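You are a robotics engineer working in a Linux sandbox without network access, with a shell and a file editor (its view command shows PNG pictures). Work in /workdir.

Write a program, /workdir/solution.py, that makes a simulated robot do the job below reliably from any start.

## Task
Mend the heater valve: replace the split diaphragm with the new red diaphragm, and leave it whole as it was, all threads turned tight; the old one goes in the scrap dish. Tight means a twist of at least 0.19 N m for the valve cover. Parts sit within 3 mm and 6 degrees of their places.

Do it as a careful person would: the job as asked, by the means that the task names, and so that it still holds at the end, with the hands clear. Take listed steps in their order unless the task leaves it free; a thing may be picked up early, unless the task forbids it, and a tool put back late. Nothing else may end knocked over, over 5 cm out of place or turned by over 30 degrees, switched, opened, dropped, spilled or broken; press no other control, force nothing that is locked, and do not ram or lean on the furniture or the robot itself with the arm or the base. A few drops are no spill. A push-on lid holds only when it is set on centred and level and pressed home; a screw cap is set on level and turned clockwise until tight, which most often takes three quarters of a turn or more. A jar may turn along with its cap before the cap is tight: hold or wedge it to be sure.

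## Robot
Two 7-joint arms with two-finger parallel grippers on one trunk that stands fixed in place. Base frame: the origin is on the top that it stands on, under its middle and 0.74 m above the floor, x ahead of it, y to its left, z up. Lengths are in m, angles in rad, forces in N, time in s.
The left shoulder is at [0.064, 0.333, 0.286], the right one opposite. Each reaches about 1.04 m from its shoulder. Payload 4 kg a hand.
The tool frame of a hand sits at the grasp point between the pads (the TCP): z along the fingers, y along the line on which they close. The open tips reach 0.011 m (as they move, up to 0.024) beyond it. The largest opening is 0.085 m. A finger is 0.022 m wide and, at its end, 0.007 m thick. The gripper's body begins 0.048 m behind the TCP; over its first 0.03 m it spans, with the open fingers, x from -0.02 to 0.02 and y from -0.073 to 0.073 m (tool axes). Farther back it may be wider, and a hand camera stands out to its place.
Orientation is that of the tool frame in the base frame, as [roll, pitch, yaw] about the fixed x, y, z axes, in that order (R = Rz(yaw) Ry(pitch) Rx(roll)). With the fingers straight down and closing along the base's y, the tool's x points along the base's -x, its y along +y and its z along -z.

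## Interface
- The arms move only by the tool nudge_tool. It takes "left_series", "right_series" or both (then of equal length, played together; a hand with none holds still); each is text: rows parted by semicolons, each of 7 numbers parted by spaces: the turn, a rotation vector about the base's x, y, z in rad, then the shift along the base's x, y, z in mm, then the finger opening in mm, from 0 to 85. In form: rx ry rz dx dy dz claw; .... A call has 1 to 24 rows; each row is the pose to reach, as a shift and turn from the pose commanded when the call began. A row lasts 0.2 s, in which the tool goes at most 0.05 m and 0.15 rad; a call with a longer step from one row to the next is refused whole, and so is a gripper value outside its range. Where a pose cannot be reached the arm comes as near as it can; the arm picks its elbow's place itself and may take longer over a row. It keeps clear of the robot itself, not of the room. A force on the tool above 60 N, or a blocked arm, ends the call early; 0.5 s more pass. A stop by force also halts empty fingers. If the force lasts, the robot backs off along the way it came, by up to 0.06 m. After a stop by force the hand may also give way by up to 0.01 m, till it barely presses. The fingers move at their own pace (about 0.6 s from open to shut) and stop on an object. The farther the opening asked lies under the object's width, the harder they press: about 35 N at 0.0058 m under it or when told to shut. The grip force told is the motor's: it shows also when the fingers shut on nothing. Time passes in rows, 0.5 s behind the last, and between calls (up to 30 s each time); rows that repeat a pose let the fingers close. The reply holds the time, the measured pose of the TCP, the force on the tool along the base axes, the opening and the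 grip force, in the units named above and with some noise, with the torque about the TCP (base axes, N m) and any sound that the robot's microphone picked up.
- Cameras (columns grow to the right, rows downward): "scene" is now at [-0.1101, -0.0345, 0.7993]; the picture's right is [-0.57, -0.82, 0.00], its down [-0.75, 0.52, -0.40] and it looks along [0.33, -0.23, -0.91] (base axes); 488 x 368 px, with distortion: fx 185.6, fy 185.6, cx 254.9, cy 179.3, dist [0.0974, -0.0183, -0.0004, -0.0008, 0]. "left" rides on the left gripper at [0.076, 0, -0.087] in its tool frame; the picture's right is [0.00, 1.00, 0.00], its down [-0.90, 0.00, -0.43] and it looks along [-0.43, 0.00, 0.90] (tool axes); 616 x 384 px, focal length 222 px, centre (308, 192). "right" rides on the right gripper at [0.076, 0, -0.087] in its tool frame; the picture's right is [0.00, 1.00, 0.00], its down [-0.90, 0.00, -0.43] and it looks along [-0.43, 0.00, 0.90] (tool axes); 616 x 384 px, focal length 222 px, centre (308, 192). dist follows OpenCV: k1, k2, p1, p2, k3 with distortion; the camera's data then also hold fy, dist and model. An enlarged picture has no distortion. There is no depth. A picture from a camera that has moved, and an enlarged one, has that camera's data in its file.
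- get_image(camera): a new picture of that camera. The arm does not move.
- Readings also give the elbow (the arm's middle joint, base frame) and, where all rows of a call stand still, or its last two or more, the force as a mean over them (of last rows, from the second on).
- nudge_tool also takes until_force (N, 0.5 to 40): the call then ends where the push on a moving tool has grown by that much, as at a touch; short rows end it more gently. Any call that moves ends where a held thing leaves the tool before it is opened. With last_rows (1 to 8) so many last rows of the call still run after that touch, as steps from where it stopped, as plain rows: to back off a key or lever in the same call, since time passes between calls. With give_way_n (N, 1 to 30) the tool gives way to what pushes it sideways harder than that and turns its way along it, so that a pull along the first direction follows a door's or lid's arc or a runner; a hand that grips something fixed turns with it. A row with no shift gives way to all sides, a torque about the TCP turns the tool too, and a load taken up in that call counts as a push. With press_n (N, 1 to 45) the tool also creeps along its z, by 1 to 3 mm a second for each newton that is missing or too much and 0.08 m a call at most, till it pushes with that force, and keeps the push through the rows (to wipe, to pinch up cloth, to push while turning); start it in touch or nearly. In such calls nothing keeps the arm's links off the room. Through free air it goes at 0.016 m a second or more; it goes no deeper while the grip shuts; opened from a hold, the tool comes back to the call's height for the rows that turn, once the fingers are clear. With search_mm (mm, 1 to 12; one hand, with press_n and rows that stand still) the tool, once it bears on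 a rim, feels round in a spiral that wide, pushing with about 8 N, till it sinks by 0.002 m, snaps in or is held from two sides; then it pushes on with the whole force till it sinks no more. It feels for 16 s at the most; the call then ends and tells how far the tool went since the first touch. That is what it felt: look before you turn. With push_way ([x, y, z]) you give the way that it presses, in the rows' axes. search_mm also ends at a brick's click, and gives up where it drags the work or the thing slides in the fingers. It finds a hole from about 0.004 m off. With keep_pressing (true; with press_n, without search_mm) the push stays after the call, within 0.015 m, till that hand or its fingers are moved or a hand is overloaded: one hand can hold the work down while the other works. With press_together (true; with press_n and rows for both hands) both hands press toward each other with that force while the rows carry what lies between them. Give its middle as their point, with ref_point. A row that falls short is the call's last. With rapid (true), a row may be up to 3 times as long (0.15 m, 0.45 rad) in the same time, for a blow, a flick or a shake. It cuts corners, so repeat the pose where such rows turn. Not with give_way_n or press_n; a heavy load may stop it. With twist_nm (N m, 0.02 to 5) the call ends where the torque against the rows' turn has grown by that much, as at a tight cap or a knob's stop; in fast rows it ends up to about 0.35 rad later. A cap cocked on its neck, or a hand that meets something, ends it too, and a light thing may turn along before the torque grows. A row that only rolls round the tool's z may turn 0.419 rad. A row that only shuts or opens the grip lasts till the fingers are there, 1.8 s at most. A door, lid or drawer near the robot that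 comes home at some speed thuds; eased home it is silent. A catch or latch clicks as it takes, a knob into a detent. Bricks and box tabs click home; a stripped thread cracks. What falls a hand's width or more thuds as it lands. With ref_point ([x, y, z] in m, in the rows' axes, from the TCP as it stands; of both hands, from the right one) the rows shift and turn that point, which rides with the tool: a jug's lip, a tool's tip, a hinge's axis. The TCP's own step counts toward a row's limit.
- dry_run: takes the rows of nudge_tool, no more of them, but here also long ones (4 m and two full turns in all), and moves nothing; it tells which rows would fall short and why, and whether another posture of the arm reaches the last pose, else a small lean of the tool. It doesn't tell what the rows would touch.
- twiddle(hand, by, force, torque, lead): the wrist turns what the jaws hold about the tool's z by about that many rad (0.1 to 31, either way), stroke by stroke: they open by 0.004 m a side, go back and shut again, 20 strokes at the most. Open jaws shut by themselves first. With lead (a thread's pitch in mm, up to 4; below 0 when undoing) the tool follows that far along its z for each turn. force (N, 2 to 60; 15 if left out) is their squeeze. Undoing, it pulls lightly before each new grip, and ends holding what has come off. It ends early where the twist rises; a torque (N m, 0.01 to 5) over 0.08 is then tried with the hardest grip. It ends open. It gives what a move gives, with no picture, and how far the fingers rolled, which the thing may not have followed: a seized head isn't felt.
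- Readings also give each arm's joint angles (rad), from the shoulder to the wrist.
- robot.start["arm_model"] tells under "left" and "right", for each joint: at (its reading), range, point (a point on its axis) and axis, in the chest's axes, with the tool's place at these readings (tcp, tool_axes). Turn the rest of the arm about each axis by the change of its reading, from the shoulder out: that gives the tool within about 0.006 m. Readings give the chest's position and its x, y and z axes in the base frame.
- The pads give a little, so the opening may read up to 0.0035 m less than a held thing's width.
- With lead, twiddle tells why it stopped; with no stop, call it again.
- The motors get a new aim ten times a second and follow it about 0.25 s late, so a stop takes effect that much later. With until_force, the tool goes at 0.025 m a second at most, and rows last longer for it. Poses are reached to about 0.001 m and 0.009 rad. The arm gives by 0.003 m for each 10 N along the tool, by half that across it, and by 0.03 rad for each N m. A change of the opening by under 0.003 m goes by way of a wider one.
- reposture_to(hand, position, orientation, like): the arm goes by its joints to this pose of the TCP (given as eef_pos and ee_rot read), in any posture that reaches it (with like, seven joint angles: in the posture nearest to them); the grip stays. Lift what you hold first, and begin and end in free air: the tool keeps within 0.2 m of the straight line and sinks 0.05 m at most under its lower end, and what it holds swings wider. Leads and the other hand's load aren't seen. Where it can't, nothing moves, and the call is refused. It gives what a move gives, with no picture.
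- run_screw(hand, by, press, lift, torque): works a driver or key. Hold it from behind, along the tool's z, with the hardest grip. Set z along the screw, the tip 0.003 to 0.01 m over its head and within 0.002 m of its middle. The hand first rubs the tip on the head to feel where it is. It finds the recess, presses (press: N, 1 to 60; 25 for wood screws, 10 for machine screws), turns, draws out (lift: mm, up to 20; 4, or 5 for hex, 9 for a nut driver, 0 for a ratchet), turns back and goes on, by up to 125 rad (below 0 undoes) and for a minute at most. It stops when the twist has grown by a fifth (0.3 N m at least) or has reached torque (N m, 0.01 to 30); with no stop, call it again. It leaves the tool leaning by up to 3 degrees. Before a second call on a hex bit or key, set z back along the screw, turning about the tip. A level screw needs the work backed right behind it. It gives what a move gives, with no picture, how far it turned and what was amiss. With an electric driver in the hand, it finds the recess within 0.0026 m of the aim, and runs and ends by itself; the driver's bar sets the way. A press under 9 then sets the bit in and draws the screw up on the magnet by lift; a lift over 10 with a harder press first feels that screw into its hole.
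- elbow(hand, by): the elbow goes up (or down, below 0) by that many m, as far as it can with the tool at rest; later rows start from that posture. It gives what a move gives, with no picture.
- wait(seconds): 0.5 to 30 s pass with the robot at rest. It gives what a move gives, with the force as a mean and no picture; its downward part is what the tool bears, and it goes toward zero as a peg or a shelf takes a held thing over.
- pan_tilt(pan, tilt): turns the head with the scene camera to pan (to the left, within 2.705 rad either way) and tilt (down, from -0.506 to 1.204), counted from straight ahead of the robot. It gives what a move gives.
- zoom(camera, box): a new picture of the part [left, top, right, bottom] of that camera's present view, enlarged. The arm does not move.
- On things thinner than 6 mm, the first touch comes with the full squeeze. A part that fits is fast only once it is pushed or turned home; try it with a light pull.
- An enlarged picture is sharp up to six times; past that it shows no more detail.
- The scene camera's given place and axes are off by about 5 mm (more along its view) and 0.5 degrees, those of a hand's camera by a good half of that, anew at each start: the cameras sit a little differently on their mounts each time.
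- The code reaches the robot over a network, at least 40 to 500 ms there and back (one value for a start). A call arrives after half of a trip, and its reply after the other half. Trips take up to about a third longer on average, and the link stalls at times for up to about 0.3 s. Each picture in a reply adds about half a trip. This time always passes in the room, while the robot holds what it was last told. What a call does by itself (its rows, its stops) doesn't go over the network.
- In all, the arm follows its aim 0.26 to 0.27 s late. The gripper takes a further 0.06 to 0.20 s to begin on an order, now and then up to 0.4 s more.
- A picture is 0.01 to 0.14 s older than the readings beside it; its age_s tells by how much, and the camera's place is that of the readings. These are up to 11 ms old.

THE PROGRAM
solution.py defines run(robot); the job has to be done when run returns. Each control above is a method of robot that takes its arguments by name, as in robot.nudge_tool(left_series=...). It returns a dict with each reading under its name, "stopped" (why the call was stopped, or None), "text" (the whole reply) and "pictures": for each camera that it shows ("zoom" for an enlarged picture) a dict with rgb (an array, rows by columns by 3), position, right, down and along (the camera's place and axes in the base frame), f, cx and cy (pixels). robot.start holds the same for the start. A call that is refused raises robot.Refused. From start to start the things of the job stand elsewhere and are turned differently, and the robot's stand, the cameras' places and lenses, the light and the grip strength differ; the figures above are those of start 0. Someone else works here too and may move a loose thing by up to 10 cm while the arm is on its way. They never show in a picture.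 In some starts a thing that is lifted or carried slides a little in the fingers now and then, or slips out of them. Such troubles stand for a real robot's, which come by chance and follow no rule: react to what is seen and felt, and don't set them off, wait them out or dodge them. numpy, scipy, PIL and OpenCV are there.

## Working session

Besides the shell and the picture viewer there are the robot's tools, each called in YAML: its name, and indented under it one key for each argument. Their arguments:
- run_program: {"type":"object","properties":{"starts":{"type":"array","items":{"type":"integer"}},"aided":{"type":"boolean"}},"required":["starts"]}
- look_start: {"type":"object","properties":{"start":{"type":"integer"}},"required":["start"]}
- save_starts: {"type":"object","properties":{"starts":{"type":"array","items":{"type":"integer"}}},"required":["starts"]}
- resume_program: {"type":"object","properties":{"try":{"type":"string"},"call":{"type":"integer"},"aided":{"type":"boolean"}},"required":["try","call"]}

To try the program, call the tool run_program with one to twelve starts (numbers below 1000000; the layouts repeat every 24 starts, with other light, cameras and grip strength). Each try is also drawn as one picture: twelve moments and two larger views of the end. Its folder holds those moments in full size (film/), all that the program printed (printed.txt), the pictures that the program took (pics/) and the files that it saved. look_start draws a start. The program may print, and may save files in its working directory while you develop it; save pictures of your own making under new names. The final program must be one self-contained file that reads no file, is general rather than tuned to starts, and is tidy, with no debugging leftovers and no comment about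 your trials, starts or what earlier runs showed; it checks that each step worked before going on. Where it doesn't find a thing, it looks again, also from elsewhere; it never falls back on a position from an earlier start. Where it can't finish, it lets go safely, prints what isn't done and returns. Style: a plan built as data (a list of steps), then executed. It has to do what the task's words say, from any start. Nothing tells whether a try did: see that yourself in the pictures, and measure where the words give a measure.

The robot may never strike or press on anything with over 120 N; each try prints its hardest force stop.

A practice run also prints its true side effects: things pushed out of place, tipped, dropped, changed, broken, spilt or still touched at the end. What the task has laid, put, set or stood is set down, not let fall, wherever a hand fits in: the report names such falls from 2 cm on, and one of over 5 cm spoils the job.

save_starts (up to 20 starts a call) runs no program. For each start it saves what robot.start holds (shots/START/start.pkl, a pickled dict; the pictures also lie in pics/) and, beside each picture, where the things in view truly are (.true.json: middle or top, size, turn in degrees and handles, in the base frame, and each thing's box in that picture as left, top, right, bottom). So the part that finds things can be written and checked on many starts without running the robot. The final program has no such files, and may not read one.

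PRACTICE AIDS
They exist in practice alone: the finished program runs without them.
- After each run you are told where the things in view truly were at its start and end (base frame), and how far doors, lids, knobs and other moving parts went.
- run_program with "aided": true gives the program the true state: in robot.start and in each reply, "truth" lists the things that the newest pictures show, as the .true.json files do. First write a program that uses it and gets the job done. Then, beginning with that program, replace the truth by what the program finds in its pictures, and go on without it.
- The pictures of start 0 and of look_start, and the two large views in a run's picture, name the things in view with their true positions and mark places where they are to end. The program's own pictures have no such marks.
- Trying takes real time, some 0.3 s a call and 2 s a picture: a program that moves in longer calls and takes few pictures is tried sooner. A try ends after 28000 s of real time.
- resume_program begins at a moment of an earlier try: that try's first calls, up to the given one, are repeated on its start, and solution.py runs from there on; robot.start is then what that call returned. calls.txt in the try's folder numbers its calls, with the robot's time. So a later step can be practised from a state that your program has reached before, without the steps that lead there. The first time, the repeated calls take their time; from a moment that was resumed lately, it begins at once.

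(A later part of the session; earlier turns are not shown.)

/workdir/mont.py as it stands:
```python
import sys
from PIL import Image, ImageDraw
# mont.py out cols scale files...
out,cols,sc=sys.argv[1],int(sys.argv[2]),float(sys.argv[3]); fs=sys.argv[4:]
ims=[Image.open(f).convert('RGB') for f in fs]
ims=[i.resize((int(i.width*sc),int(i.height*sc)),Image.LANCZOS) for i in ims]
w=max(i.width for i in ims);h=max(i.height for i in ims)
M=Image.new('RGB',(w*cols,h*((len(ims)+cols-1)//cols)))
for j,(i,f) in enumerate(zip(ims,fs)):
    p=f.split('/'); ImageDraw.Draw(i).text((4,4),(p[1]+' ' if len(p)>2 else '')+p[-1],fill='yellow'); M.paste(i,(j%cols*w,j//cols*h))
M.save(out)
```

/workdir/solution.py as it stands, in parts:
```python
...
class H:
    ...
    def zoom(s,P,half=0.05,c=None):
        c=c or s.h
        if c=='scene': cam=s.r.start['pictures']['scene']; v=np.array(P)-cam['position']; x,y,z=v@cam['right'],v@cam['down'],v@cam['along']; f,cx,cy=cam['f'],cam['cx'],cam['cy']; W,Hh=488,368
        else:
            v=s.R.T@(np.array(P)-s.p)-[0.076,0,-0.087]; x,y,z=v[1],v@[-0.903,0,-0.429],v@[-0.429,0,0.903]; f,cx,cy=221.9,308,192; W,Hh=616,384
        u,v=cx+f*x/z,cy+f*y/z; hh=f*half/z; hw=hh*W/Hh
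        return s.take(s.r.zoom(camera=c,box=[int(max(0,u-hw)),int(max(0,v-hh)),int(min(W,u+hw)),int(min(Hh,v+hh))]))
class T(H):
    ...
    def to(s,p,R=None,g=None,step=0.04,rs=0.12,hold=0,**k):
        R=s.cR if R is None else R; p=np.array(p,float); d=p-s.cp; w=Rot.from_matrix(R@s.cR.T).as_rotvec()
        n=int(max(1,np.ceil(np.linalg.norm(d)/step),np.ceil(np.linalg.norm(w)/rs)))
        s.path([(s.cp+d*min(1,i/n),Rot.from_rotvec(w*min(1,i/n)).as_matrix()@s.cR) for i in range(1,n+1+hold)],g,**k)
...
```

run_program:
  starts: [4]
  aided: true

```text
start 4: the program ran to its end; ended at 77 s after 45 calls; force stops 0; side effects: none; picture: runs/012_start4/film.png
truly, at the start (base frame, m): heater valve middle [0.183, 0.26, 0.028], turned -172.0 degrees; red diaphragm middle [0.277, 0.514, 0.017], turned -70.0 degrees; valve cover middle [0.183, 0.26, 0.072], turned -172.0 degrees; scrap top [0.066, 0.116, 0.004], turned -135.0 degrees; heater valve leaflet middle [0.323, 0.081, 0.133], turned -133.0 degrees; repair mat middle [0.3, 0.501, 0.004], turned -104.0 degrees
truly, at the end (base frame, m): heater valve middle [0.183, 0.259, 0.028], turned -169.0 degrees; red diaphragm middle [0.277, 0.514, 0.017], turned -70.0 degrees; push pin middle [0.183, 0.26, 0.081], turned -169.0 degrees; valve cover middle [0.183, 0.259, 0.074], turned 98.0 degrees; scrap top [0.066, 0.116, 0.004], turned -135.0 degrees; scrap dish middle [0.066, 0.116, 0.01], turned -135.0 degrees; heater valve leaflet middle [0.323, 0.081, 0.133], turned -133.0 degrees; repair mat middle [0.3, 0.501, 0.004], turned -104.0 degrees
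47, 1.007, 0.243] 
-dx t 28.1 e [-0.3  0.1 -0.1] [ 4.  1. -0.] F [0.0, -0.4, 0.2] 0.02 0.0851 [0.911, 0.403, 0.506, 2.311, -0.147, 1.005, 0.241] 
-dx t 29.2 e [ 0.1  0.1 -0.1] [ 4.  1. -0.] F [0.1, 0.3, -0.2] -0.02 0.0851 [0.911, 0.403, 0.506, 2.311, -0.147, 1.005, 0.241] 
wait t 32.0 e [ 0.1  0.1 -0.1] [ 4.  1. -0.] F [-0.2, 0.1, 0.2] -0.02 0.0851 [0.911, 0.403, 0.506, 2.311, -0.147, 1.005, 0.241] 
 t 34.5 e [ 0.7  0.1 -0.1] [-3. -2.  2.] F [-0.6, 0.0, 0.5] -0.03 0.0452 [1.246, 0.297, 0.316, 2.382, 0.19, 0.942, 0.358] 
 t 36.2 e [-0.5 -0.1 -0.7] [-1. -2.  4.] F [0.0, -0.2, -0.6] 0.0 0.0452 [1.23, 0.424, 0.295, 2.409, 0.169, 0.794, 0.347] 
grip t 38.4 e [-0.   0.3 -1. ] [-3. -4. -4.] F [-1.0, 0.7, 0.9] 0.01 0.0304 [1.23, 0.424, 0.293, 2.41, 0.173, 0.791, 0.347] 
stroke t 41.5 e [-0.2 -0.3 -1. ] [-5. -1.  2.] F [-0.9, -3.6, -0.5] -0.02 0.0304 [0.916, 0.475, 0.443, 2.321, -0.141, 0.911, 0.297] 
stroke t 44.1 e [-0.1 -0.2 -0.9] [-3. -3.  3.] F [1.2, -3.5, -1.2] 0.0 0.0304 [0.602, 0.475, 0.579, 2.374, -0.412, 0.942, 0.192] 
    {'heater valve': ([0.183, 0.26, 0.028], -169.0, 0), 'valve cover': ([0.183, 0.26, 0.073], -82.0, 0)}
back t 49.5 e [-0.7  0.1 -0.4] [-2.  1. -8.] F [-0.4, 0.2, 1.1] -0.01 0.0446 [1.234, 0.422, 0.293, 2.41, 0.171, 0.798, 0.353] 
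grip t 51.2 e [ 0.2 -0.2 -0.6] [-1. -2. -5.] F [-0.5, -0.6, 0.1] -0.01 0.0306 [1.234, 0.422, 0.295, 2.409, 0.173, 0.798, 0.349] 
stroke t 54.2 e [ 0.  -0.3 -0.4] [ 0. -2. -1.] F [-1.1, -0.1, 0.5] 0.01 0.0306 [0.922, 0.473, 0.442, 2.32, -0.134, 0.915, 0.286] 
stroke t 57.5 e [-0.  -0.7 -0.1] [ 2. -1.  3.] F [0.4, -0.2, -0.9] 0.04 0.0306 [0.627, 0.478, 0.604, 2.37, -0.415, 0.953, 0.195] 
    {'heater valve': ([0.183, 0.26, 0.028], -169.0, 0), 'valve cover': ([0.183, 0.26, 0.073], 8.0, 0)}
back t 63.5 e [-0.1 -0.2  0. ] [ 4. -1. -1.] F [0.1, 0.2, 0.5] 0.04 0.0454 [1.222, 0.422, 0.279, 2.403, 0.178, 0.808, 0.339] 
grip t 65.7 e [ 0.1 -0.3 -0.1] [ 4. -1.  2.] F [0.7, 1.2, 0.3] -0.02 0.0306 [1.222, 0.424, 0.279, 2.402, 0.178, 0.808, 0.337] 
stroke t 68.7 e [ 0.  -0.5  0.2] [ 3.  2. -2.] F [1.9, 0.5, -0.3] -0.05 0.0306 [0.923, 0.475, 0.443, 2.314, -0.134, 0.923, 0.286] 
stroke t 71.2 e [ 0.2 -0.5 -0. ] [1. 4. 3.] F [-0.8, -3.1, 0.8] -0.04 0.0306 [0.625, 0.48, 0.606, 2.367, -0.414, 0.962, 0.197] 
    {'heater valve': ([0.183, 0.259, 0.028], -169.0, 0), 'valve cover': ([0.183, 0.26, 0.074], 98.0, 0)}
back t 76.5 e [0.1 0.  0.4] [ 2. -1. -5.] F [-0.6, 0.6, 0.0] 0.0 0.0451 [1.225, 0.417, 0.283, 2.403, 0.178, 0.812, 0.342]
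```

```bash
cd /workdir; d=$(ls -d runs/* | tail -1); cat $d/printed.txt | head -24; python3 mont.py pics/a.png 3 0.9 $(ls $d/pics/*_left.png | sed -n 2,3p) $(ls $d/pics/*zoom.png | tail -1) $(ls $d/film/*.png | tail -3)
```

```text
az -0.5173932676631001 {'name': 'valve cover', 'centre': [0.183, 0.26, 0.072], 'size': [0.075, 0.075, 0.054], 'yaw': -172.0, 'tilt': 0, 'foot_top_z': [0.045, 0.099]}
 t 3.5 e [-0.1  0.  -0.5] [ 2.  0. -5.] F [-0.7, 0.4, -0.2] 0.0 0.0851 [0.679, -0.019, 0.677, 1.902, 0.016, 1.255, -1.485] 
 t 7.8 e [-0.2  0.   0.7] [ 0.  3. -3.] F [-0.6, -0.5, -0.8] 0.02 0.0851 [0.646, -0.017, 0.648, 1.895, 0.01, 1.262, 0.518] 
 t 10.1 e [-0.5  0.  -0.3] [ 6.  1. -2.] F [0.2, -0.8, -0.2] 0.02 0.0851 [0.986, 0.211, 0.55, 2.211, -0.056, 1.276, 0.133] 
 t 11.9 e [-0.2  0.1 -0.3] [ 6.  5. -0.] F [0.0, -0.3, 0.3] 0.0 0.0851 [0.923, 0.372, 0.517, 2.295, -0.129, 1.054, 0.225] 
dz t 13.0 e [-0.5  0.5 -0.6] [ 4.  1. -0.] F [0.0, -0.5, 0.3] 0.01 0.0851 [0.922, 0.375, 0.515, 2.302, -0.131, 1.042, 0.227] 
dz t 14.1 e [-0.1  0.1  0. ] [ 4.  1. -0.] F [-0.2, 0.8, 0.2] -0.02 0.0851 [0.92, 0.38, 0.513, 2.302, -0.134, 1.037, 0.229] 
dz t 15.2 e [-0.2  0.3  0. ] [ 4.  1. -0.] F [-0.4, -0.3, -0.4] 0.02 0.0851 [0.918, 0.386, 0.511, 2.304, -0.136, 1.03, 0.232] 
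dz t 16.2 e [-0.2  0.2  0.2] [ 4.  1. -0.] F [-0.8, 0.4, 0.4] 0.0 0.0851 [0.915, 0.393, 0.51, 2.307, -0.14, 1.021, 0.236] 
dz t 17.3 e [ 0.1  0.2 -0.4] [4. 1. 1.] F [0.0, 0.8, 0.0] 0.01 0.0851 [0.913, 0.398, 0.508, 2.309, -0.143, 1.014, 0.239] 
dz t 18.3 e [ 0.   0.2 -0.1] [4. 1. 1.] F [0.0, 0.4, -0.1] 0.02 0.0851 [0.911, 0.405, 0.506, 2.311, -0.147, 1.005, 0.241] 
dx t 19.4 e [-0.2  0.1  0. ] [ 4.  1. -0.] F [-0.3, 0.6, -0.1] -0.03 0.0851 [0.911, 0.403, 0.506, 2.311, -0.147, 1.005, 0.241] 
dx t 20.5 e [-0.5  0.1  0. ] [ 4.  1. -0.] F [0.2, 0.4, 0.8] -0.05 0.0851 [0.911, 0.403, 0.506, 2.311, -0.147, 1.005, 0.241] 
dx t 21.5 e [ 0.   0.  -0.2] [ 4.  1. -0.] F [-0.7, 0.0, -0.6] 0.04 0.0851 [0.909, 0.405, 0.506, 2.307, -0.147, 1.007, 0.243] 
dx t 22.6 e [-0.4  0.  -0.2] [ 4.  1. -0.] F [0.7, 0.6, 0.7] -0.01 0.0851 [0.909, 0.405, 0.506, 2.309, -0.147, 1.007, 0.243] 
dx t 23.7 e [-0.7  0.  -0.2] [ 4.  1. -0.] F [-0.7, 0.2, 0.0] -0.01 0.0851 [0.909, 0.405, 0.506, 2.309, -0.147, 1.007, 0.243] 
-dx t 24.7 e [-0.4  0.  -0.2] [ 4.  1. -0.] F [0.2, 0.1, -0.1] -0.02 0.0851 [0.909, 0.405, 0.506, 2.309, -0.147, 1.007, 0.243] 
-dx t 25.8 e [-0.1  0.  -0.2] [ 4.  1. -0.] F [0.0, -1.2, -0.3] 0.0 0.0851 [0.909, 0.405, 0.506, 2.309, -0.147, 1.007, 0.243] 
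-dx t 27.0 e [ 0.2  0.  -0.2] [ 4.  1. -0.] F [0.7, 0.3, -0.3] 0.03 0.0851 [0.909, 0.405, 0.506, 2.309, -0.147, 1.007, 0.243] 
-dx t 28.1 e [-0.3  0.1 -0.1] [ 4.  1. -0.] F [0.0, -0.4, 0.2] 0.02 0.0851 [0.911, 0.403, 0.506, 2.311, -0.147, 1.005, 0.241] 
-dx t 29.2 e [ 0.1  0.1 -0.1] [ 4.  1. -0.] F [0.1, 0.3, -0.2] -0.02 0.0851 [0.911, 0.403, 0.506, 2.311, -0.147, 1.005, 0.241] 
wait t 32.0 e [ 0.1  0.1 -0.1] [ 4.  1. -0.] F [-0.2, 0.1, 0.2] -0.02 0.0851 [0.911, 0.403, 0.506, 2.311, -0.147, 1.005, 0.241] 
 t 34.5 e [ 0.7  0.1 -0.1] [-3. -2.  2.] F [-0.6, 0.0, 0.5] -0.03 0.0452 [1.246, 0.297, 0.316, 2.382, 0.19, 0.942, 0.358] 
 t 36.2 e [-0.5 -0.1 -0.7] [-1. -2.  4.] F [0.0, -0.2, -0.6] 0.0 0.0452 [1.23, 0.424, 0.295, 2.409, 0.169, 0.794, 0.347] 
```

View /workdir/pics/a.png

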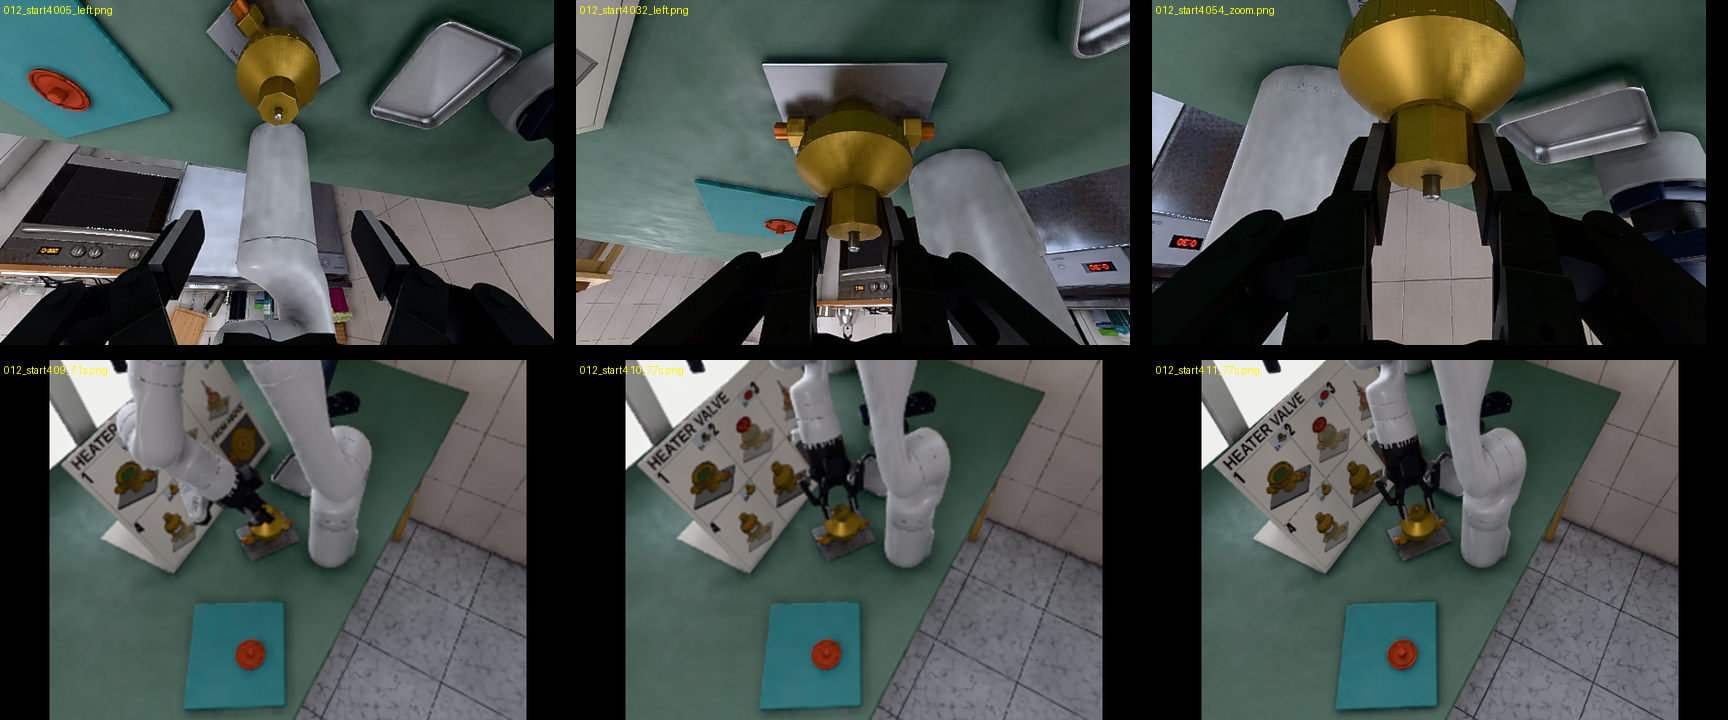

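```bash
cd /workdir; cat > dev/ov.py <<'E'
import pickle,json,numpy as np,cv2
from scipy.spatial.transform import Rotation as Rot
def proj(c,P):
    v=np.atleast_2d(P)-c['position']; z=v@c['along']; return np.c_[c['cx']+c['f']*(v@c['right'])/z,c['cy']+c['f']*(v@c['down'])/z]
def circ(x,y,z,r): a=np.linspace(0,6.283,40); return np.c_[x+r*np.cos(a),y+r*np.sin(a),z+0*a]
out=[]
for s in (13,10,23,1,17,18):
    d=pickle.load(open(f'shots/{s}/start.pkl','rb')); c=d['pictures']['scene']; K=1.5
    im=cv2.resize(c['rgb'][:,:,::-1].copy(),None,fx=K,fy=K,interpolation=cv2.INTER_CUBIC)
    def L(P,col=(0,0,255)): cv2.polylines(im,[np.round(proj(c,P)*K).astype(np.int32)],False,col,1)
    L(circ(0,0,0,0.045)); L(circ(0,0,0.05,0.045));L(circ(0,0,0.1,0.045),(0,255,255)); L(np.array([[-0.07,0,0.1],[-0.07,0,0.5]]),(0,255,0))
    for y in (0.33,-0.33): L(circ(0.06,y,0,0.046)); L(circ(0.06,y,0.28,0.046))
    for t in json.load(open(f'shots/{s}/pics/000_scene.true.json'))['things']:
        if 'leaflet' in t['name']:
            R=Rot.from_euler('z',t['yaw'],degrees=True).as_matrix(); C=np.array(t['centre'])*[1,1,0]
            L(np.array([[-.21,-.0965,0],[.21,-.0965,0],[.21,0,.265],[-.21,0,.265],[-.21,-.0965,0]])@R.T+C,(255,0,255))
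    for h in ('left','right'):
        p=np.array(d[h+'_eef_pos']); R=Rot.from_euler('xyz',d[h+'_ee_rot']).as_matrix()
        L(np.array([[0,0,0],[0,0,-.087],[.1,0,-.087],[0,0,-.087],[0,0,-.15],[.1,0,-.15],[0,0,-.15],[0,0,-.2],[.1,0,-.2]])@R.T+p,(0,255,0))
    out.append(im)
cv2.imwrite('pics/a.png',np.vstack([np.hstack(out[:3]),np.hstack(out[3:])]))
E
python3 dev/ov.py
```

```text
(no output)
```

View /workdir/pics/a.png

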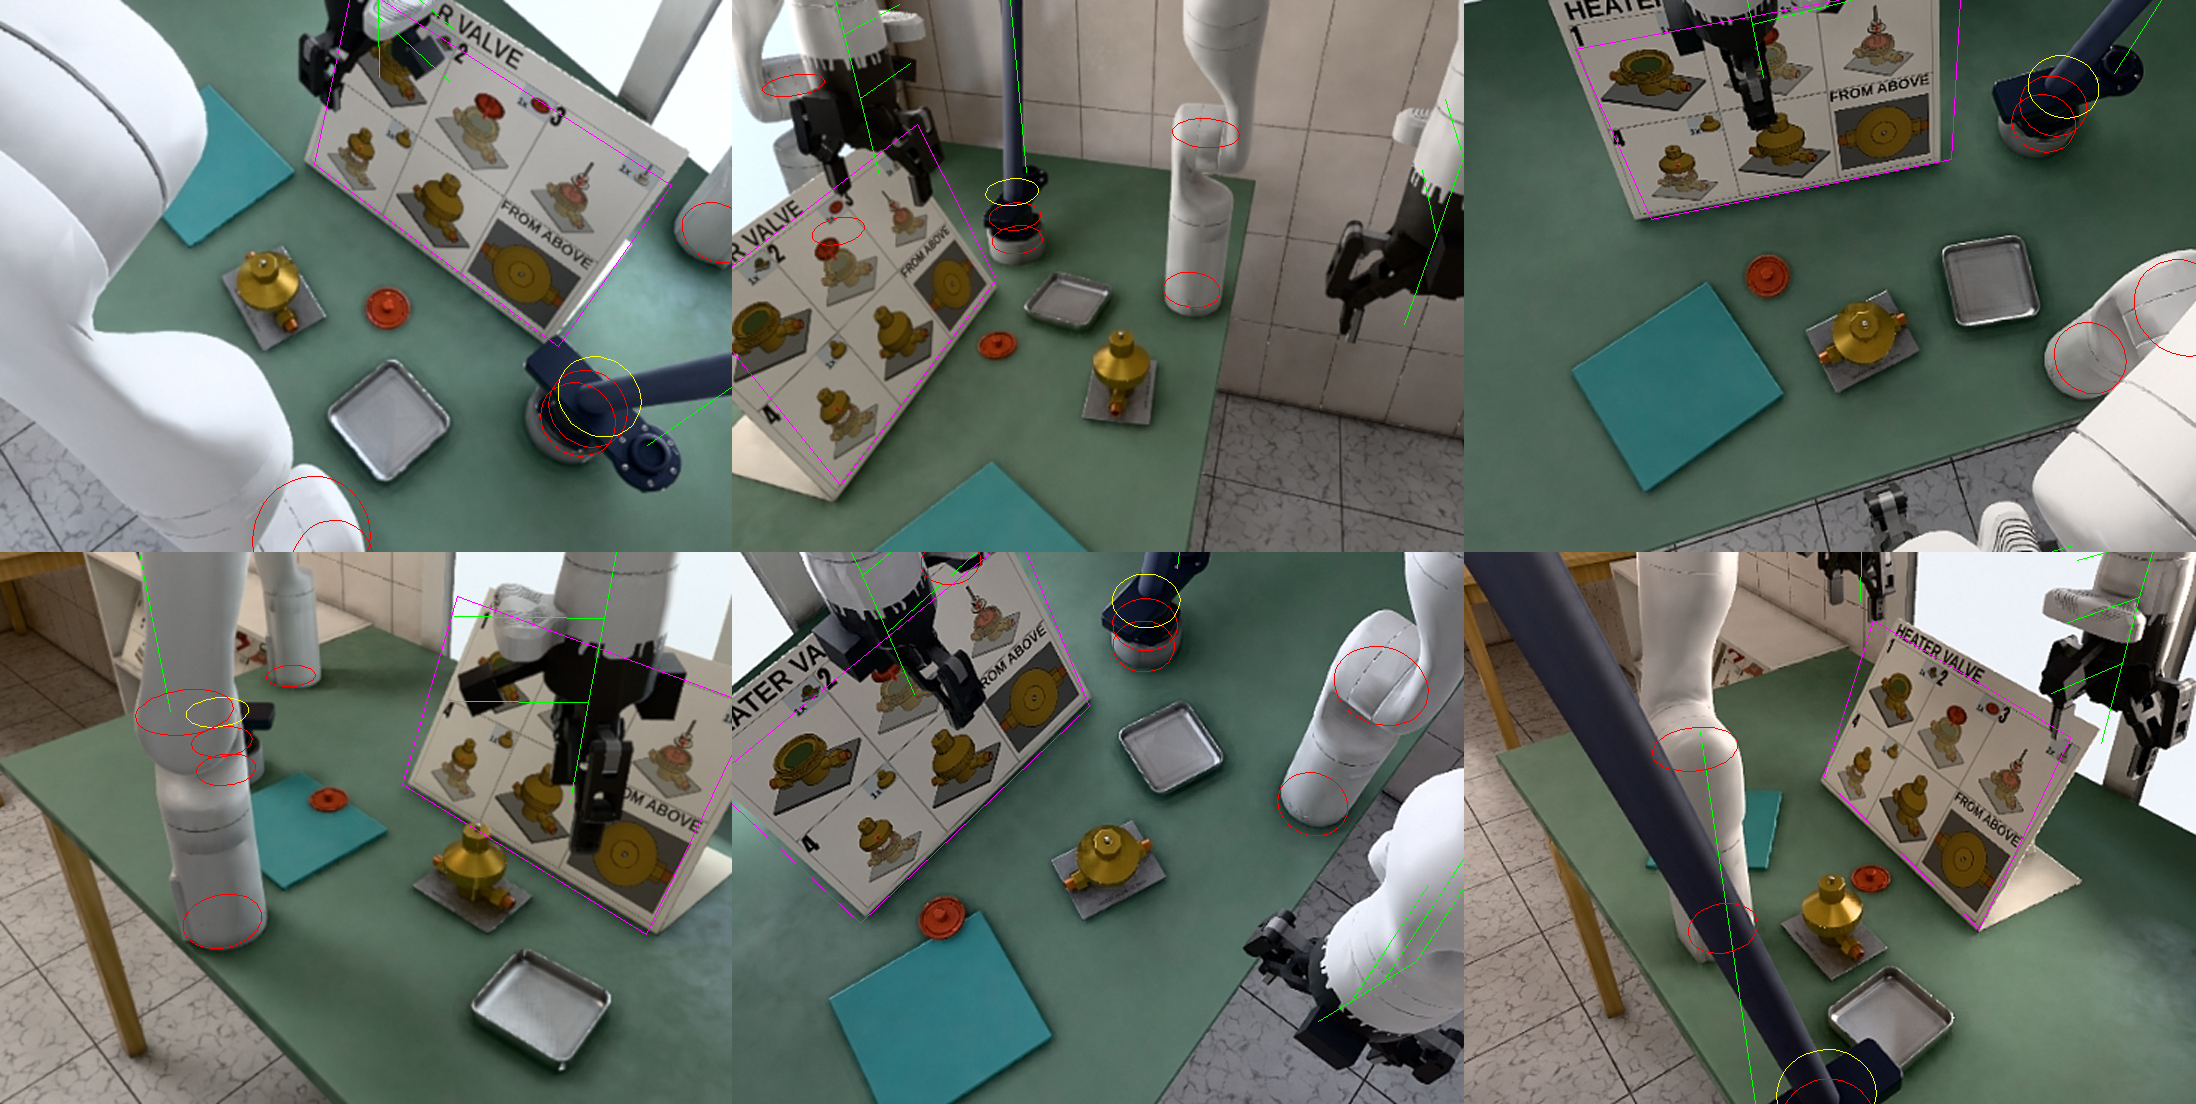

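```bash
mkdir -p /workdir/src; cd /workdir; cat > src/00_head.py <<'E'
"""Mend the heater valve: open it, swap the diaphragm, and close it tight again.

One hand does the work and sees with its own camera.  Lengths are in m, angles in rad.
A pose is a pair (point, axes): a place, and a 3 x 3 matrix with the axes as its columns.
"""
from collections import namedtuple

import cv2
import numpy as np
from scipy import ndimage
from scipy.optimize import least_squares
from scipy.spatial.transform import Rotation

UP = np.array([0.0, 0.0, 1.0])
TURN = 2 * np.pi


class Trouble(Exception):
    """A step did not work out; it may be tried again."""


class Hopeless(Exception):
    """The job cannot be finished."""


# ---------------------------------------------------------------- geometry

def length(v):
    return np.linalg.norm(v, axis=-1)


def unit(v):
    return v / np.maximum(length(v), 1e-12)[..., None]


def dot(a, b):
    return (a * b).sum(-1)


def wrap(angle, period=TURN):
    return (angle + period / 2) % period - period / 2


def heading(yaw):
    """Level unit vectors that point along yaw."""
    return np.stack([np.cos(yaw), np.sin(yaw), 0 * np.asarray(yaw)], -1)


def turn_by(vector):
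    return Rotation.from_rotvec(vector).as_matrix()


def turn_of(axes):
    return Rotation.from_matrix(axes).as_rotvec()


def tipped_to(axis):
    """The least turn that takes the vertical to this axis."""
    normal = np.cross(UP, axis)
    if length(normal) < 1e-9:
        normal = np.array([1e-9, 0.0, 0.0])
    return turn_by(unit(normal) * np.arctan2(length(normal), axis[2]))


def tilt_of(axis):
    return float(np.arccos(np.clip(axis[2], -1, 1)))


def compose(a, b):
    return a[0] + a[1] @ b[0], a[1] @ b[1]


def invert(pose):
    return -pose[1].T @ pose[0], pose[1].T


def raised(pose, by):
    return pose[0] + by * UP, pose[1]


def hand_axes(yaw, lean):
    """Tool axes with a level closing line, the camera on the side of yaw, and the wrist
    leaning toward that side by lean."""
    yaw, lean = np.broadcast_arrays(yaw, lean)
    side, c, s = heading(yaw), np.cos(lean)[..., None], np.sin(lean)[..., None]
    x, z = c * side - s * UP, -s * side - c * UP
    return np.stack([x, np.cross(z, x), z], -1)


def yaw_and_lean(axes):
    yaw = np.arctan2(axes[0, 1], -axes[1, 1])
    return yaw, np.arctan2(-axes[:, 2] @ heading(yaw), -axes[2, 2])

E
cat > src/40_arm.py <<'E'

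# ---------------------------------------------------------------- the arm and its room

# Balls (x, y, z, radius in the tool frame) that enclose the hand and the wrist.
HAND_BALLS = np.array([
    [0, -0.048, -0.035, 0.020], [0, 0.048, -0.035, 0.020],
    [0, -0.048, -0.065, 0.026], [0, 0.048, -0.065, 0.026],
    [0, 0, -0.085, 0.045], [0, 0, -0.130, 0.046], [-0.052, 0, -0.085, 0.030],
    [0.080, -0.010, -0.085, 0.025], [0.080, 0.010, -0.085, 0.025],
    [0.055, -0.028, -0.150, 0.028], [0.055, 0.028, -0.150, 0.028],
    [0, 0, -0.180, 0.048], [0, 0, -0.240, 0.052], [0, 0, -0.310, 0.062]])
CAMERA_PLACE = np.array([0.076, 0.0, -0.087])
# The camera mast between the arms, as upright posts (x, y, radius, bottom, top).
MAST = [(0.0, 0.0, 0.055, 0.0, 0.12), (0.04, 0.0, 0.04, 0.05, 0.12), (-0.07, 0.0, 0.045, 0.05, 0.14),
        (-0.01, 0.0, 0.035, 0.0, 0.40), (-0.05, 0.0, 0.06, 0.40, 0.90)]
CLEARANCE = 0.012
ROW_SHIFT, ROW_TURN = 0.04, 0.125


class Room:
    """What the arm must keep off: upright posts, the leaflet and the table."""

    def __init__(self):
        self.fixed = list(MAST)
        self.things = {}
        self.leaflet = None

    def distance(self, points, skip=()):
        posts = np.array(self.fixed + [post for name, own in self.things.items()
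                                       if name not in skip for post in own])
        across = length(points[..., None, :2] - posts[:, :2]) - posts[:, 2]
        height = points[..., None, 2]
        along = np.maximum(height - posts[:, 4], posts[:, 3] - height)
        outside = np.hypot(np.maximum(across, 0), np.maximum(along, 0))
        nearest = (outside + np.minimum(np.maximum(across, along), 0)).min(-1)
        if self.leaflet is not None:
            nearest = np.minimum(nearest, leaflet_distance(self.leaflet, points) - 0.008)
        return nearest


class Arm:
    """One arm: its readings, its commanded pose, and what poses suit it."""

    def __init__(self, robot, hand, room):
        self.robot, self.hand, self.room = robot, hand, room
        model = robot.start["arm_model"][hand]
        joints = np.array(model["point"]) + robot.start["chest position"]
        self.shoulder = np.array([*joints[0, :2], joints[1, 2]])
        self.upper = length(joints[3] - joints[1])
        self.fore = length(joints[5] - joints[3])
        self.wrist = length(np.array(model["tcp"]) - model["point"][5])
        self.roll_sign = np.sign(np.array(model["axis"][6]) @ np.array(model["tool_axes"])[:, 2])
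        room.fixed += [(*self.shoulder[:2], 0.050, 0.0, 0.20), (*self.shoulder[:2], 0.068, 0.20, 0.35)]
        self.reply = robot.start
        self.aim = self.pose
        self.opening = 0.085
        self.load = np.zeros((0, 4))

    # -- readings

    def read(self, name):
        return np.array(self.reply[f"{self.hand}_{name}"])

    @property
    def pose(self):
        return self.read("eef_pos"), Rotation.from_euler("xyz", self.read("ee_rot")).as_matrix()

    @property
    def width(self):
        return float(self.read("grip_width"))

    @property
    def force(self):
        return self.read("wrist_force")

    # -- judging poses

    def bearing(self, points):
        """Distance and direction of points from the arm's foot."""
        offset = points[..., :2] - self.shoulder[:2]
        return length(offset), np.arctan2(offset[..., 1], offset[..., 0])

    def strain(self, points, axes, skip=(), opening=None):
        """For each tool pose: 0 if it is easy to reach, elbow up, and clear of everything;
        about 1 where a joint's limit or an obstacle is met."""
        z = axes[..., 2]
        wrist = points - self.wrist * z
        offset = wrist - self.shoulder
        span, level = length(offset), length(offset[..., :2])
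        out = unit(offset * [1, 1, 0])
        bend = (self.upper ** 2 + span ** 2 - self.fore ** 2) / (2 * self.upper * span)
        rise = np.arctan2(offset[..., 2], level) + np.arccos(np.clip(bend, -1, 1))
        elbow = self.shoulder + self.upper * (np.cos(rise)[..., None] * out + np.sin(rise)[..., None] * UP)
        forearm = unit(wrist - elbow)
        hinge = unit(np.cross(forearm, z))
        flex = np.arccos(np.clip(dot(forearm, z), -1, 1))
        twist = np.arccos(np.clip(dot(hinge, np.cross(UP, out)), -1, 1))
        roll = np.arccos(np.clip(-dot(hinge, axes[..., 1]), -1, 1))
        excess = [(0.260 - span) / 0.016, (span - 0.705) / 0.025, (0.15 - level) / 0.06,
                  (0.35 - flex) / 0.25, (flex - 1.8) / 0.2, (twist - 1.7) / 0.5, (roll - 2.45) / 0.45]

        half = (self.opening if opening is None else opening) / 2 + 0.006
        tips = [[0, -half, 0.006, 0.013], [0, half, 0.006, 0.013]]
        balls = np.vstack([HAND_BALLS, tips, self.load])
        centres = points[..., None, :] + np.einsum("...ij,kj->...ki", axes, balls[:, :3])
        gap = (self.room.distance(centres, skip) - balls[:, 3]).min(-1)
        body = len(HAND_BALLS)
        gap = np.minimum(gap, (centres[..., :body, 2] - balls[:body, 3]).min(-1) + 0.006)
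        links = np.stack([elbow, (elbow + wrist) / 2, (self.shoulder + 2 * elbow) / 3], -2)
        gap = np.minimum(gap, self.room.distance(links, skip).min(-1) - 0.055)
        excess.append((CLEARANCE - gap) / CLEARANCE)
        return np.maximum(np.array(excess), 0).max(0)

    def roll_at(self, pose):
        """The hand's yaw, counted from straight away from the arm's foot."""
        return wrap(yaw_and_lean(pose[1])[0] - self.bearing(pose[0])[1])

    @property
    def roll(self):
        """The same for the commanded pose, on the side that the last joint is wound to."""
        wound = -self.roll_sign * self.read("joint angles")[6]
        return wound + wrap(self.roll_at(self.aim) - wound)

    # -- moving

    def play(self, poses, opening=None, **options):
        """Runs through the poses, a row each; tells why the arm stopped early, if it did."""
        if opening is not None:
            self.opening = opening
        for first in range(0, len(poses), 24):
            part = poses[first:first + 24]
            rows = [[*turn_of(axes @ self.aim[1].T), *(1000 * (point - self.aim[0])), 1000 * self.opening]
                    for point, axes in part]
            series = ";".join(" ".join(f"{value:.4f}" for value in row) for row in rows)
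            self.reply = self.robot.nudge_tool(**{self.hand + "_series": series}, **options)
            self.aim = part[-1]
            if self.reply["stopped"]:
                self.aim = self.pose
                return self.reply["stopped"]
        return None

    def line(self, goal, step=ROW_SHIFT, turn=ROW_TURN):
        """The rows of a straight move to the goal."""
        shift, spin = goal[0] - self.aim[0], turn_of(goal[1] @ self.aim[1].T)
        count = int(max(1, np.ceil(length(shift) / step), np.ceil(length(spin) / turn)))
        return [(self.aim[0] + shift * k / count, turn_by(spin * k / count) @ self.aim[1])
                for k in range(1, count + 1)]

    def move(self, goal, step=ROW_SHIFT, opening=None, **options):
        return self.play(self.line(goal, step), opening, **options)

    def rest(self, rows=3):
        """Stands still, which also gives the force as a mean."""
        self.play([self.aim] * rows)

    def fingers(self, opening):
        self.play([self.aim] * 2, opening)

    def route(self, goal, height, bulge, step):
        """Rows that rise to the height, swing round the arm's foot and sink to the goal."""
        ends = []
        for pose, roll in ((self.aim, self.roll), (goal, self.roll_at(goal))):
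            yaw, lean = yaw_and_lean(pose[1])
            askew = turn_of(pose[1] @ hand_axes(yaw, lean).T)
            ends.append(np.array([*self.bearing(pose[0]), pose[0][2], roll, lean, *askew]))
        first, last = ends
        lift = np.eye(8)[2]
        stops = [first, first + lift * max(height - first[2], 0), last + lift * max(height - last[2], 0), last]
        share = np.linspace(0, 1, 121)[1:, None]
        legs = [a + (b - a) * share for a, b in zip(stops, stops[1:])]
        legs[1][:, 0] += bulge * np.sin(np.pi * share[:, 0])
        path = np.vstack([first[None]] + legs)
        points = self.shoulder * [1, 1, 0] + path[:, :1] * heading(path[:, 1]) + path[:, 2:3] * UP
        axes = turn_by(path[:, 5:]) @ hand_axes(path[:, 1] + path[:, 3], path[:, 4])
        spins = length(turn_of(axes[1:] @ axes[:-1].transpose(0, 2, 1)))
        cost = np.cumsum(np.maximum(length(np.diff(points, axis=0)) / step, spins / (0.9 * ROW_TURN)))
        count = int(max(1, np.ceil(cost[-1])))
        picks = 1 + np.minimum(np.searchsorted(cost, cost[-1] * np.arange(1, count + 1) / count), len(cost) - 1)
        return points[picks], axes[picks]

    def travel(self, goal, opening=None, step=0.035):
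        """Goes to the goal by the lowest way that is clear."""
        ends = self.strain(np.array([self.aim[0], goal[0]]), np.array([self.aim[1], goal[1]])).max()
        floor = max(self.aim[0][2], goal[0][2])
        best = None
        for height in [0.0] + [floor + more for more in (0, 0.03, 0.06, 0.1, 0.15, 0.22, 0.3) if floor + more < 0.45]:
            for bulge in (0.0, 0.05, 0.1):
                points, axes = self.route(goal, height, bulge, step)
                worst = max(self.strain(points, axes).max() - ends, 0) + 0.002 * len(points) + 0.1 * height
                if best is None or worst < best[0]:
                    best = worst, points, axes
        stopped = self.play(list(zip(best[1], best[2])), opening)
        if stopped or length(self.pose[0] - goal[0]) > 0.006:
            self.aim = self.pose
            raise Trouble(f"the arm did not get there ({stopped})")

    def settle(self, goal, tolerance=0.0003):
        """Corrects the commanded pose till the hand stands over the goal; gives the correction."""
        for _ in range(4):
            error = (goal[0] - self.pose[0]) * [1, 1, 0]
            if length(error) < tolerance:
                break
            self.move((self.aim[0] + 0.8 * error, goal[1]))
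        return (self.aim[0] - goal[0]) * [1, 1, 0]

E
cat > src/30_leaf_tmp.py <<'E'
LEAFLET_WIDTH, LEAFLET_DEPTH, LEAFLET_HEIGHT, LEAFLET_LEAN = 0.42, 0.193, 0.265, 0.47
def leaflet_distance(leaflet, points):
    u, v, z = np.moveaxis((points - leaflet[0]) @ leaflet[1], -1, 0)
    front = z * np.sin(LEAFLET_LEAN) - v * np.cos(LEAFLET_LEAN)
    section = np.maximum(np.maximum(front, -v), np.maximum(v - LEAFLET_DEPTH, z - LEAFLET_HEIGHT))
    side = np.abs(u) - LEAFLET_WIDTH / 2
    return np.hypot(np.maximum(section, 0), np.maximum(side, 0)) + np.minimum(np.maximum(section, side), 0)
E
cat > dev/e9.py <<'E'
import json
def run(robot):
    np.set_printoptions(precision=3,suppress=True,linewidth=200)
    room=Room(); arms={h:Arm(robot,h,room) for h in('left','right')}; truth={}
    def see(r):
        for t in r.get('truth') or []: truth[t['name']]=t
    see(robot.start)
    def say(a,tag): print(tag,a.reply['time'],a.pose[0],'q',a.read('joint angles'),'elbow',a.read('elbow'),'roll',round(a.roll,2),round(float(a.strain(*a.aim)),2))
    for h,a in arms.items():
        a.move((np.array([*a.aim[0][:2],max(a.aim[0][2],0.36)]),a.aim[1]))
    for h in sorted(arms,key=lambda h:-abs(arms[h].aim[0][1])):
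        a=arms[h]; a.travel((a.shoulder*[1,1,0]+[0.24,0,0.36],hand_axes(0,-0.15))); say(a,h); see(robot.get_image(camera=h))
    V=np.array(truth['heater valve']['centre'])*[1,1,0]
    h='left' if V[1]>0 else 'right'; a=arms[h]
    for y in (-1.6,1.6):
        a.travel((a.shoulder*[1,1,0]+[0.27,0,0.36],hand_axes(y,-0.15))); say(a,h); see(robot.get_image(camera=h))
    t=truth.get('heater valve leaflet')
    if t:
        R=turn_by(UP*np.radians(t['yaw'])); room.leaflet=(np.array(t['centre'])*[1,1,0]-R[:,1]*0.0965,R)
    room.things['valve']=[(*V[:2],0.04,0,0.11)]
    az=a.bearing(V)[1]
    for y,z in ((1.7,0.24),(1.2,0.17),(0,0.19),(-1.5,0.17)):
        c=[(V+[0,0,z+dz]+heading(az)*dr,hand_axes(az+y,l)) for dz in(0,0.03,0.06) for dr in (0,0.03,0.06) for l in (0,0.15,0.3)]
        s=a.strain(np.array([x[0] for x in c]),np.array([x[1] for x in c])); g=c[np.argmin(s+0.001*np.arange(len(c)))]
        a.travel(g); say(a,'look'); 
        if z>0.2: see(robot.get_image(camera=h)); continue
        v=a.pose[1].T@(V+[0,0,0.07]-a.pose[0])-[0.076,0,-0.087]; x,y,z=v[1],v@[-0.903,0,-0.429],v@[-0.429,0,0.903]
        u,v=308+222*x/z,192+222*y/z; hh=222*0.055/z; hw=hh*1.6
        see(robot.zoom(camera=h,box=[int(max(0,u-hw)),int(max(0,v-hh)),int(min(616,u+hw)),int(min(384,v+hh))]))
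    print('TRUTH',json.dumps(truth))
E
cat src/00_head.py src/30_leaf_tmp.py src/40_arm.py dev/e9.py > solution.py; python3 -c "
import pickle,solution as s,numpy as np
class R: start=pickle.load(open('shots/0/start.pkl','rb'))
room=s.Room()
for h in ('left','right'):
    a=s.Arm(R,h,room); print(a.shoulder,a.upper,a.fore,a.wrist,a.roll_sign,a.roll,a.strain(*a.aim)); print(len(a.route((a.shoulder*[1,1,0]+[0.24,0,0.36],s.hand_axes(0,-0.15)),0.3,0,0.035)[0]))
"
```

```text
[0.0601 0.3301 0.2858] 0.4207597651867393 0.31449173280072085 0.30950008077543373 1.0 -2.327703830331376 0.0
30
[ 0.0601 -0.3299  0.2858] 0.42080667770366953 0.3143987436361666 0.30950027463638863 -1.0 -2.793804713790764 0.7637379832394576
28
```

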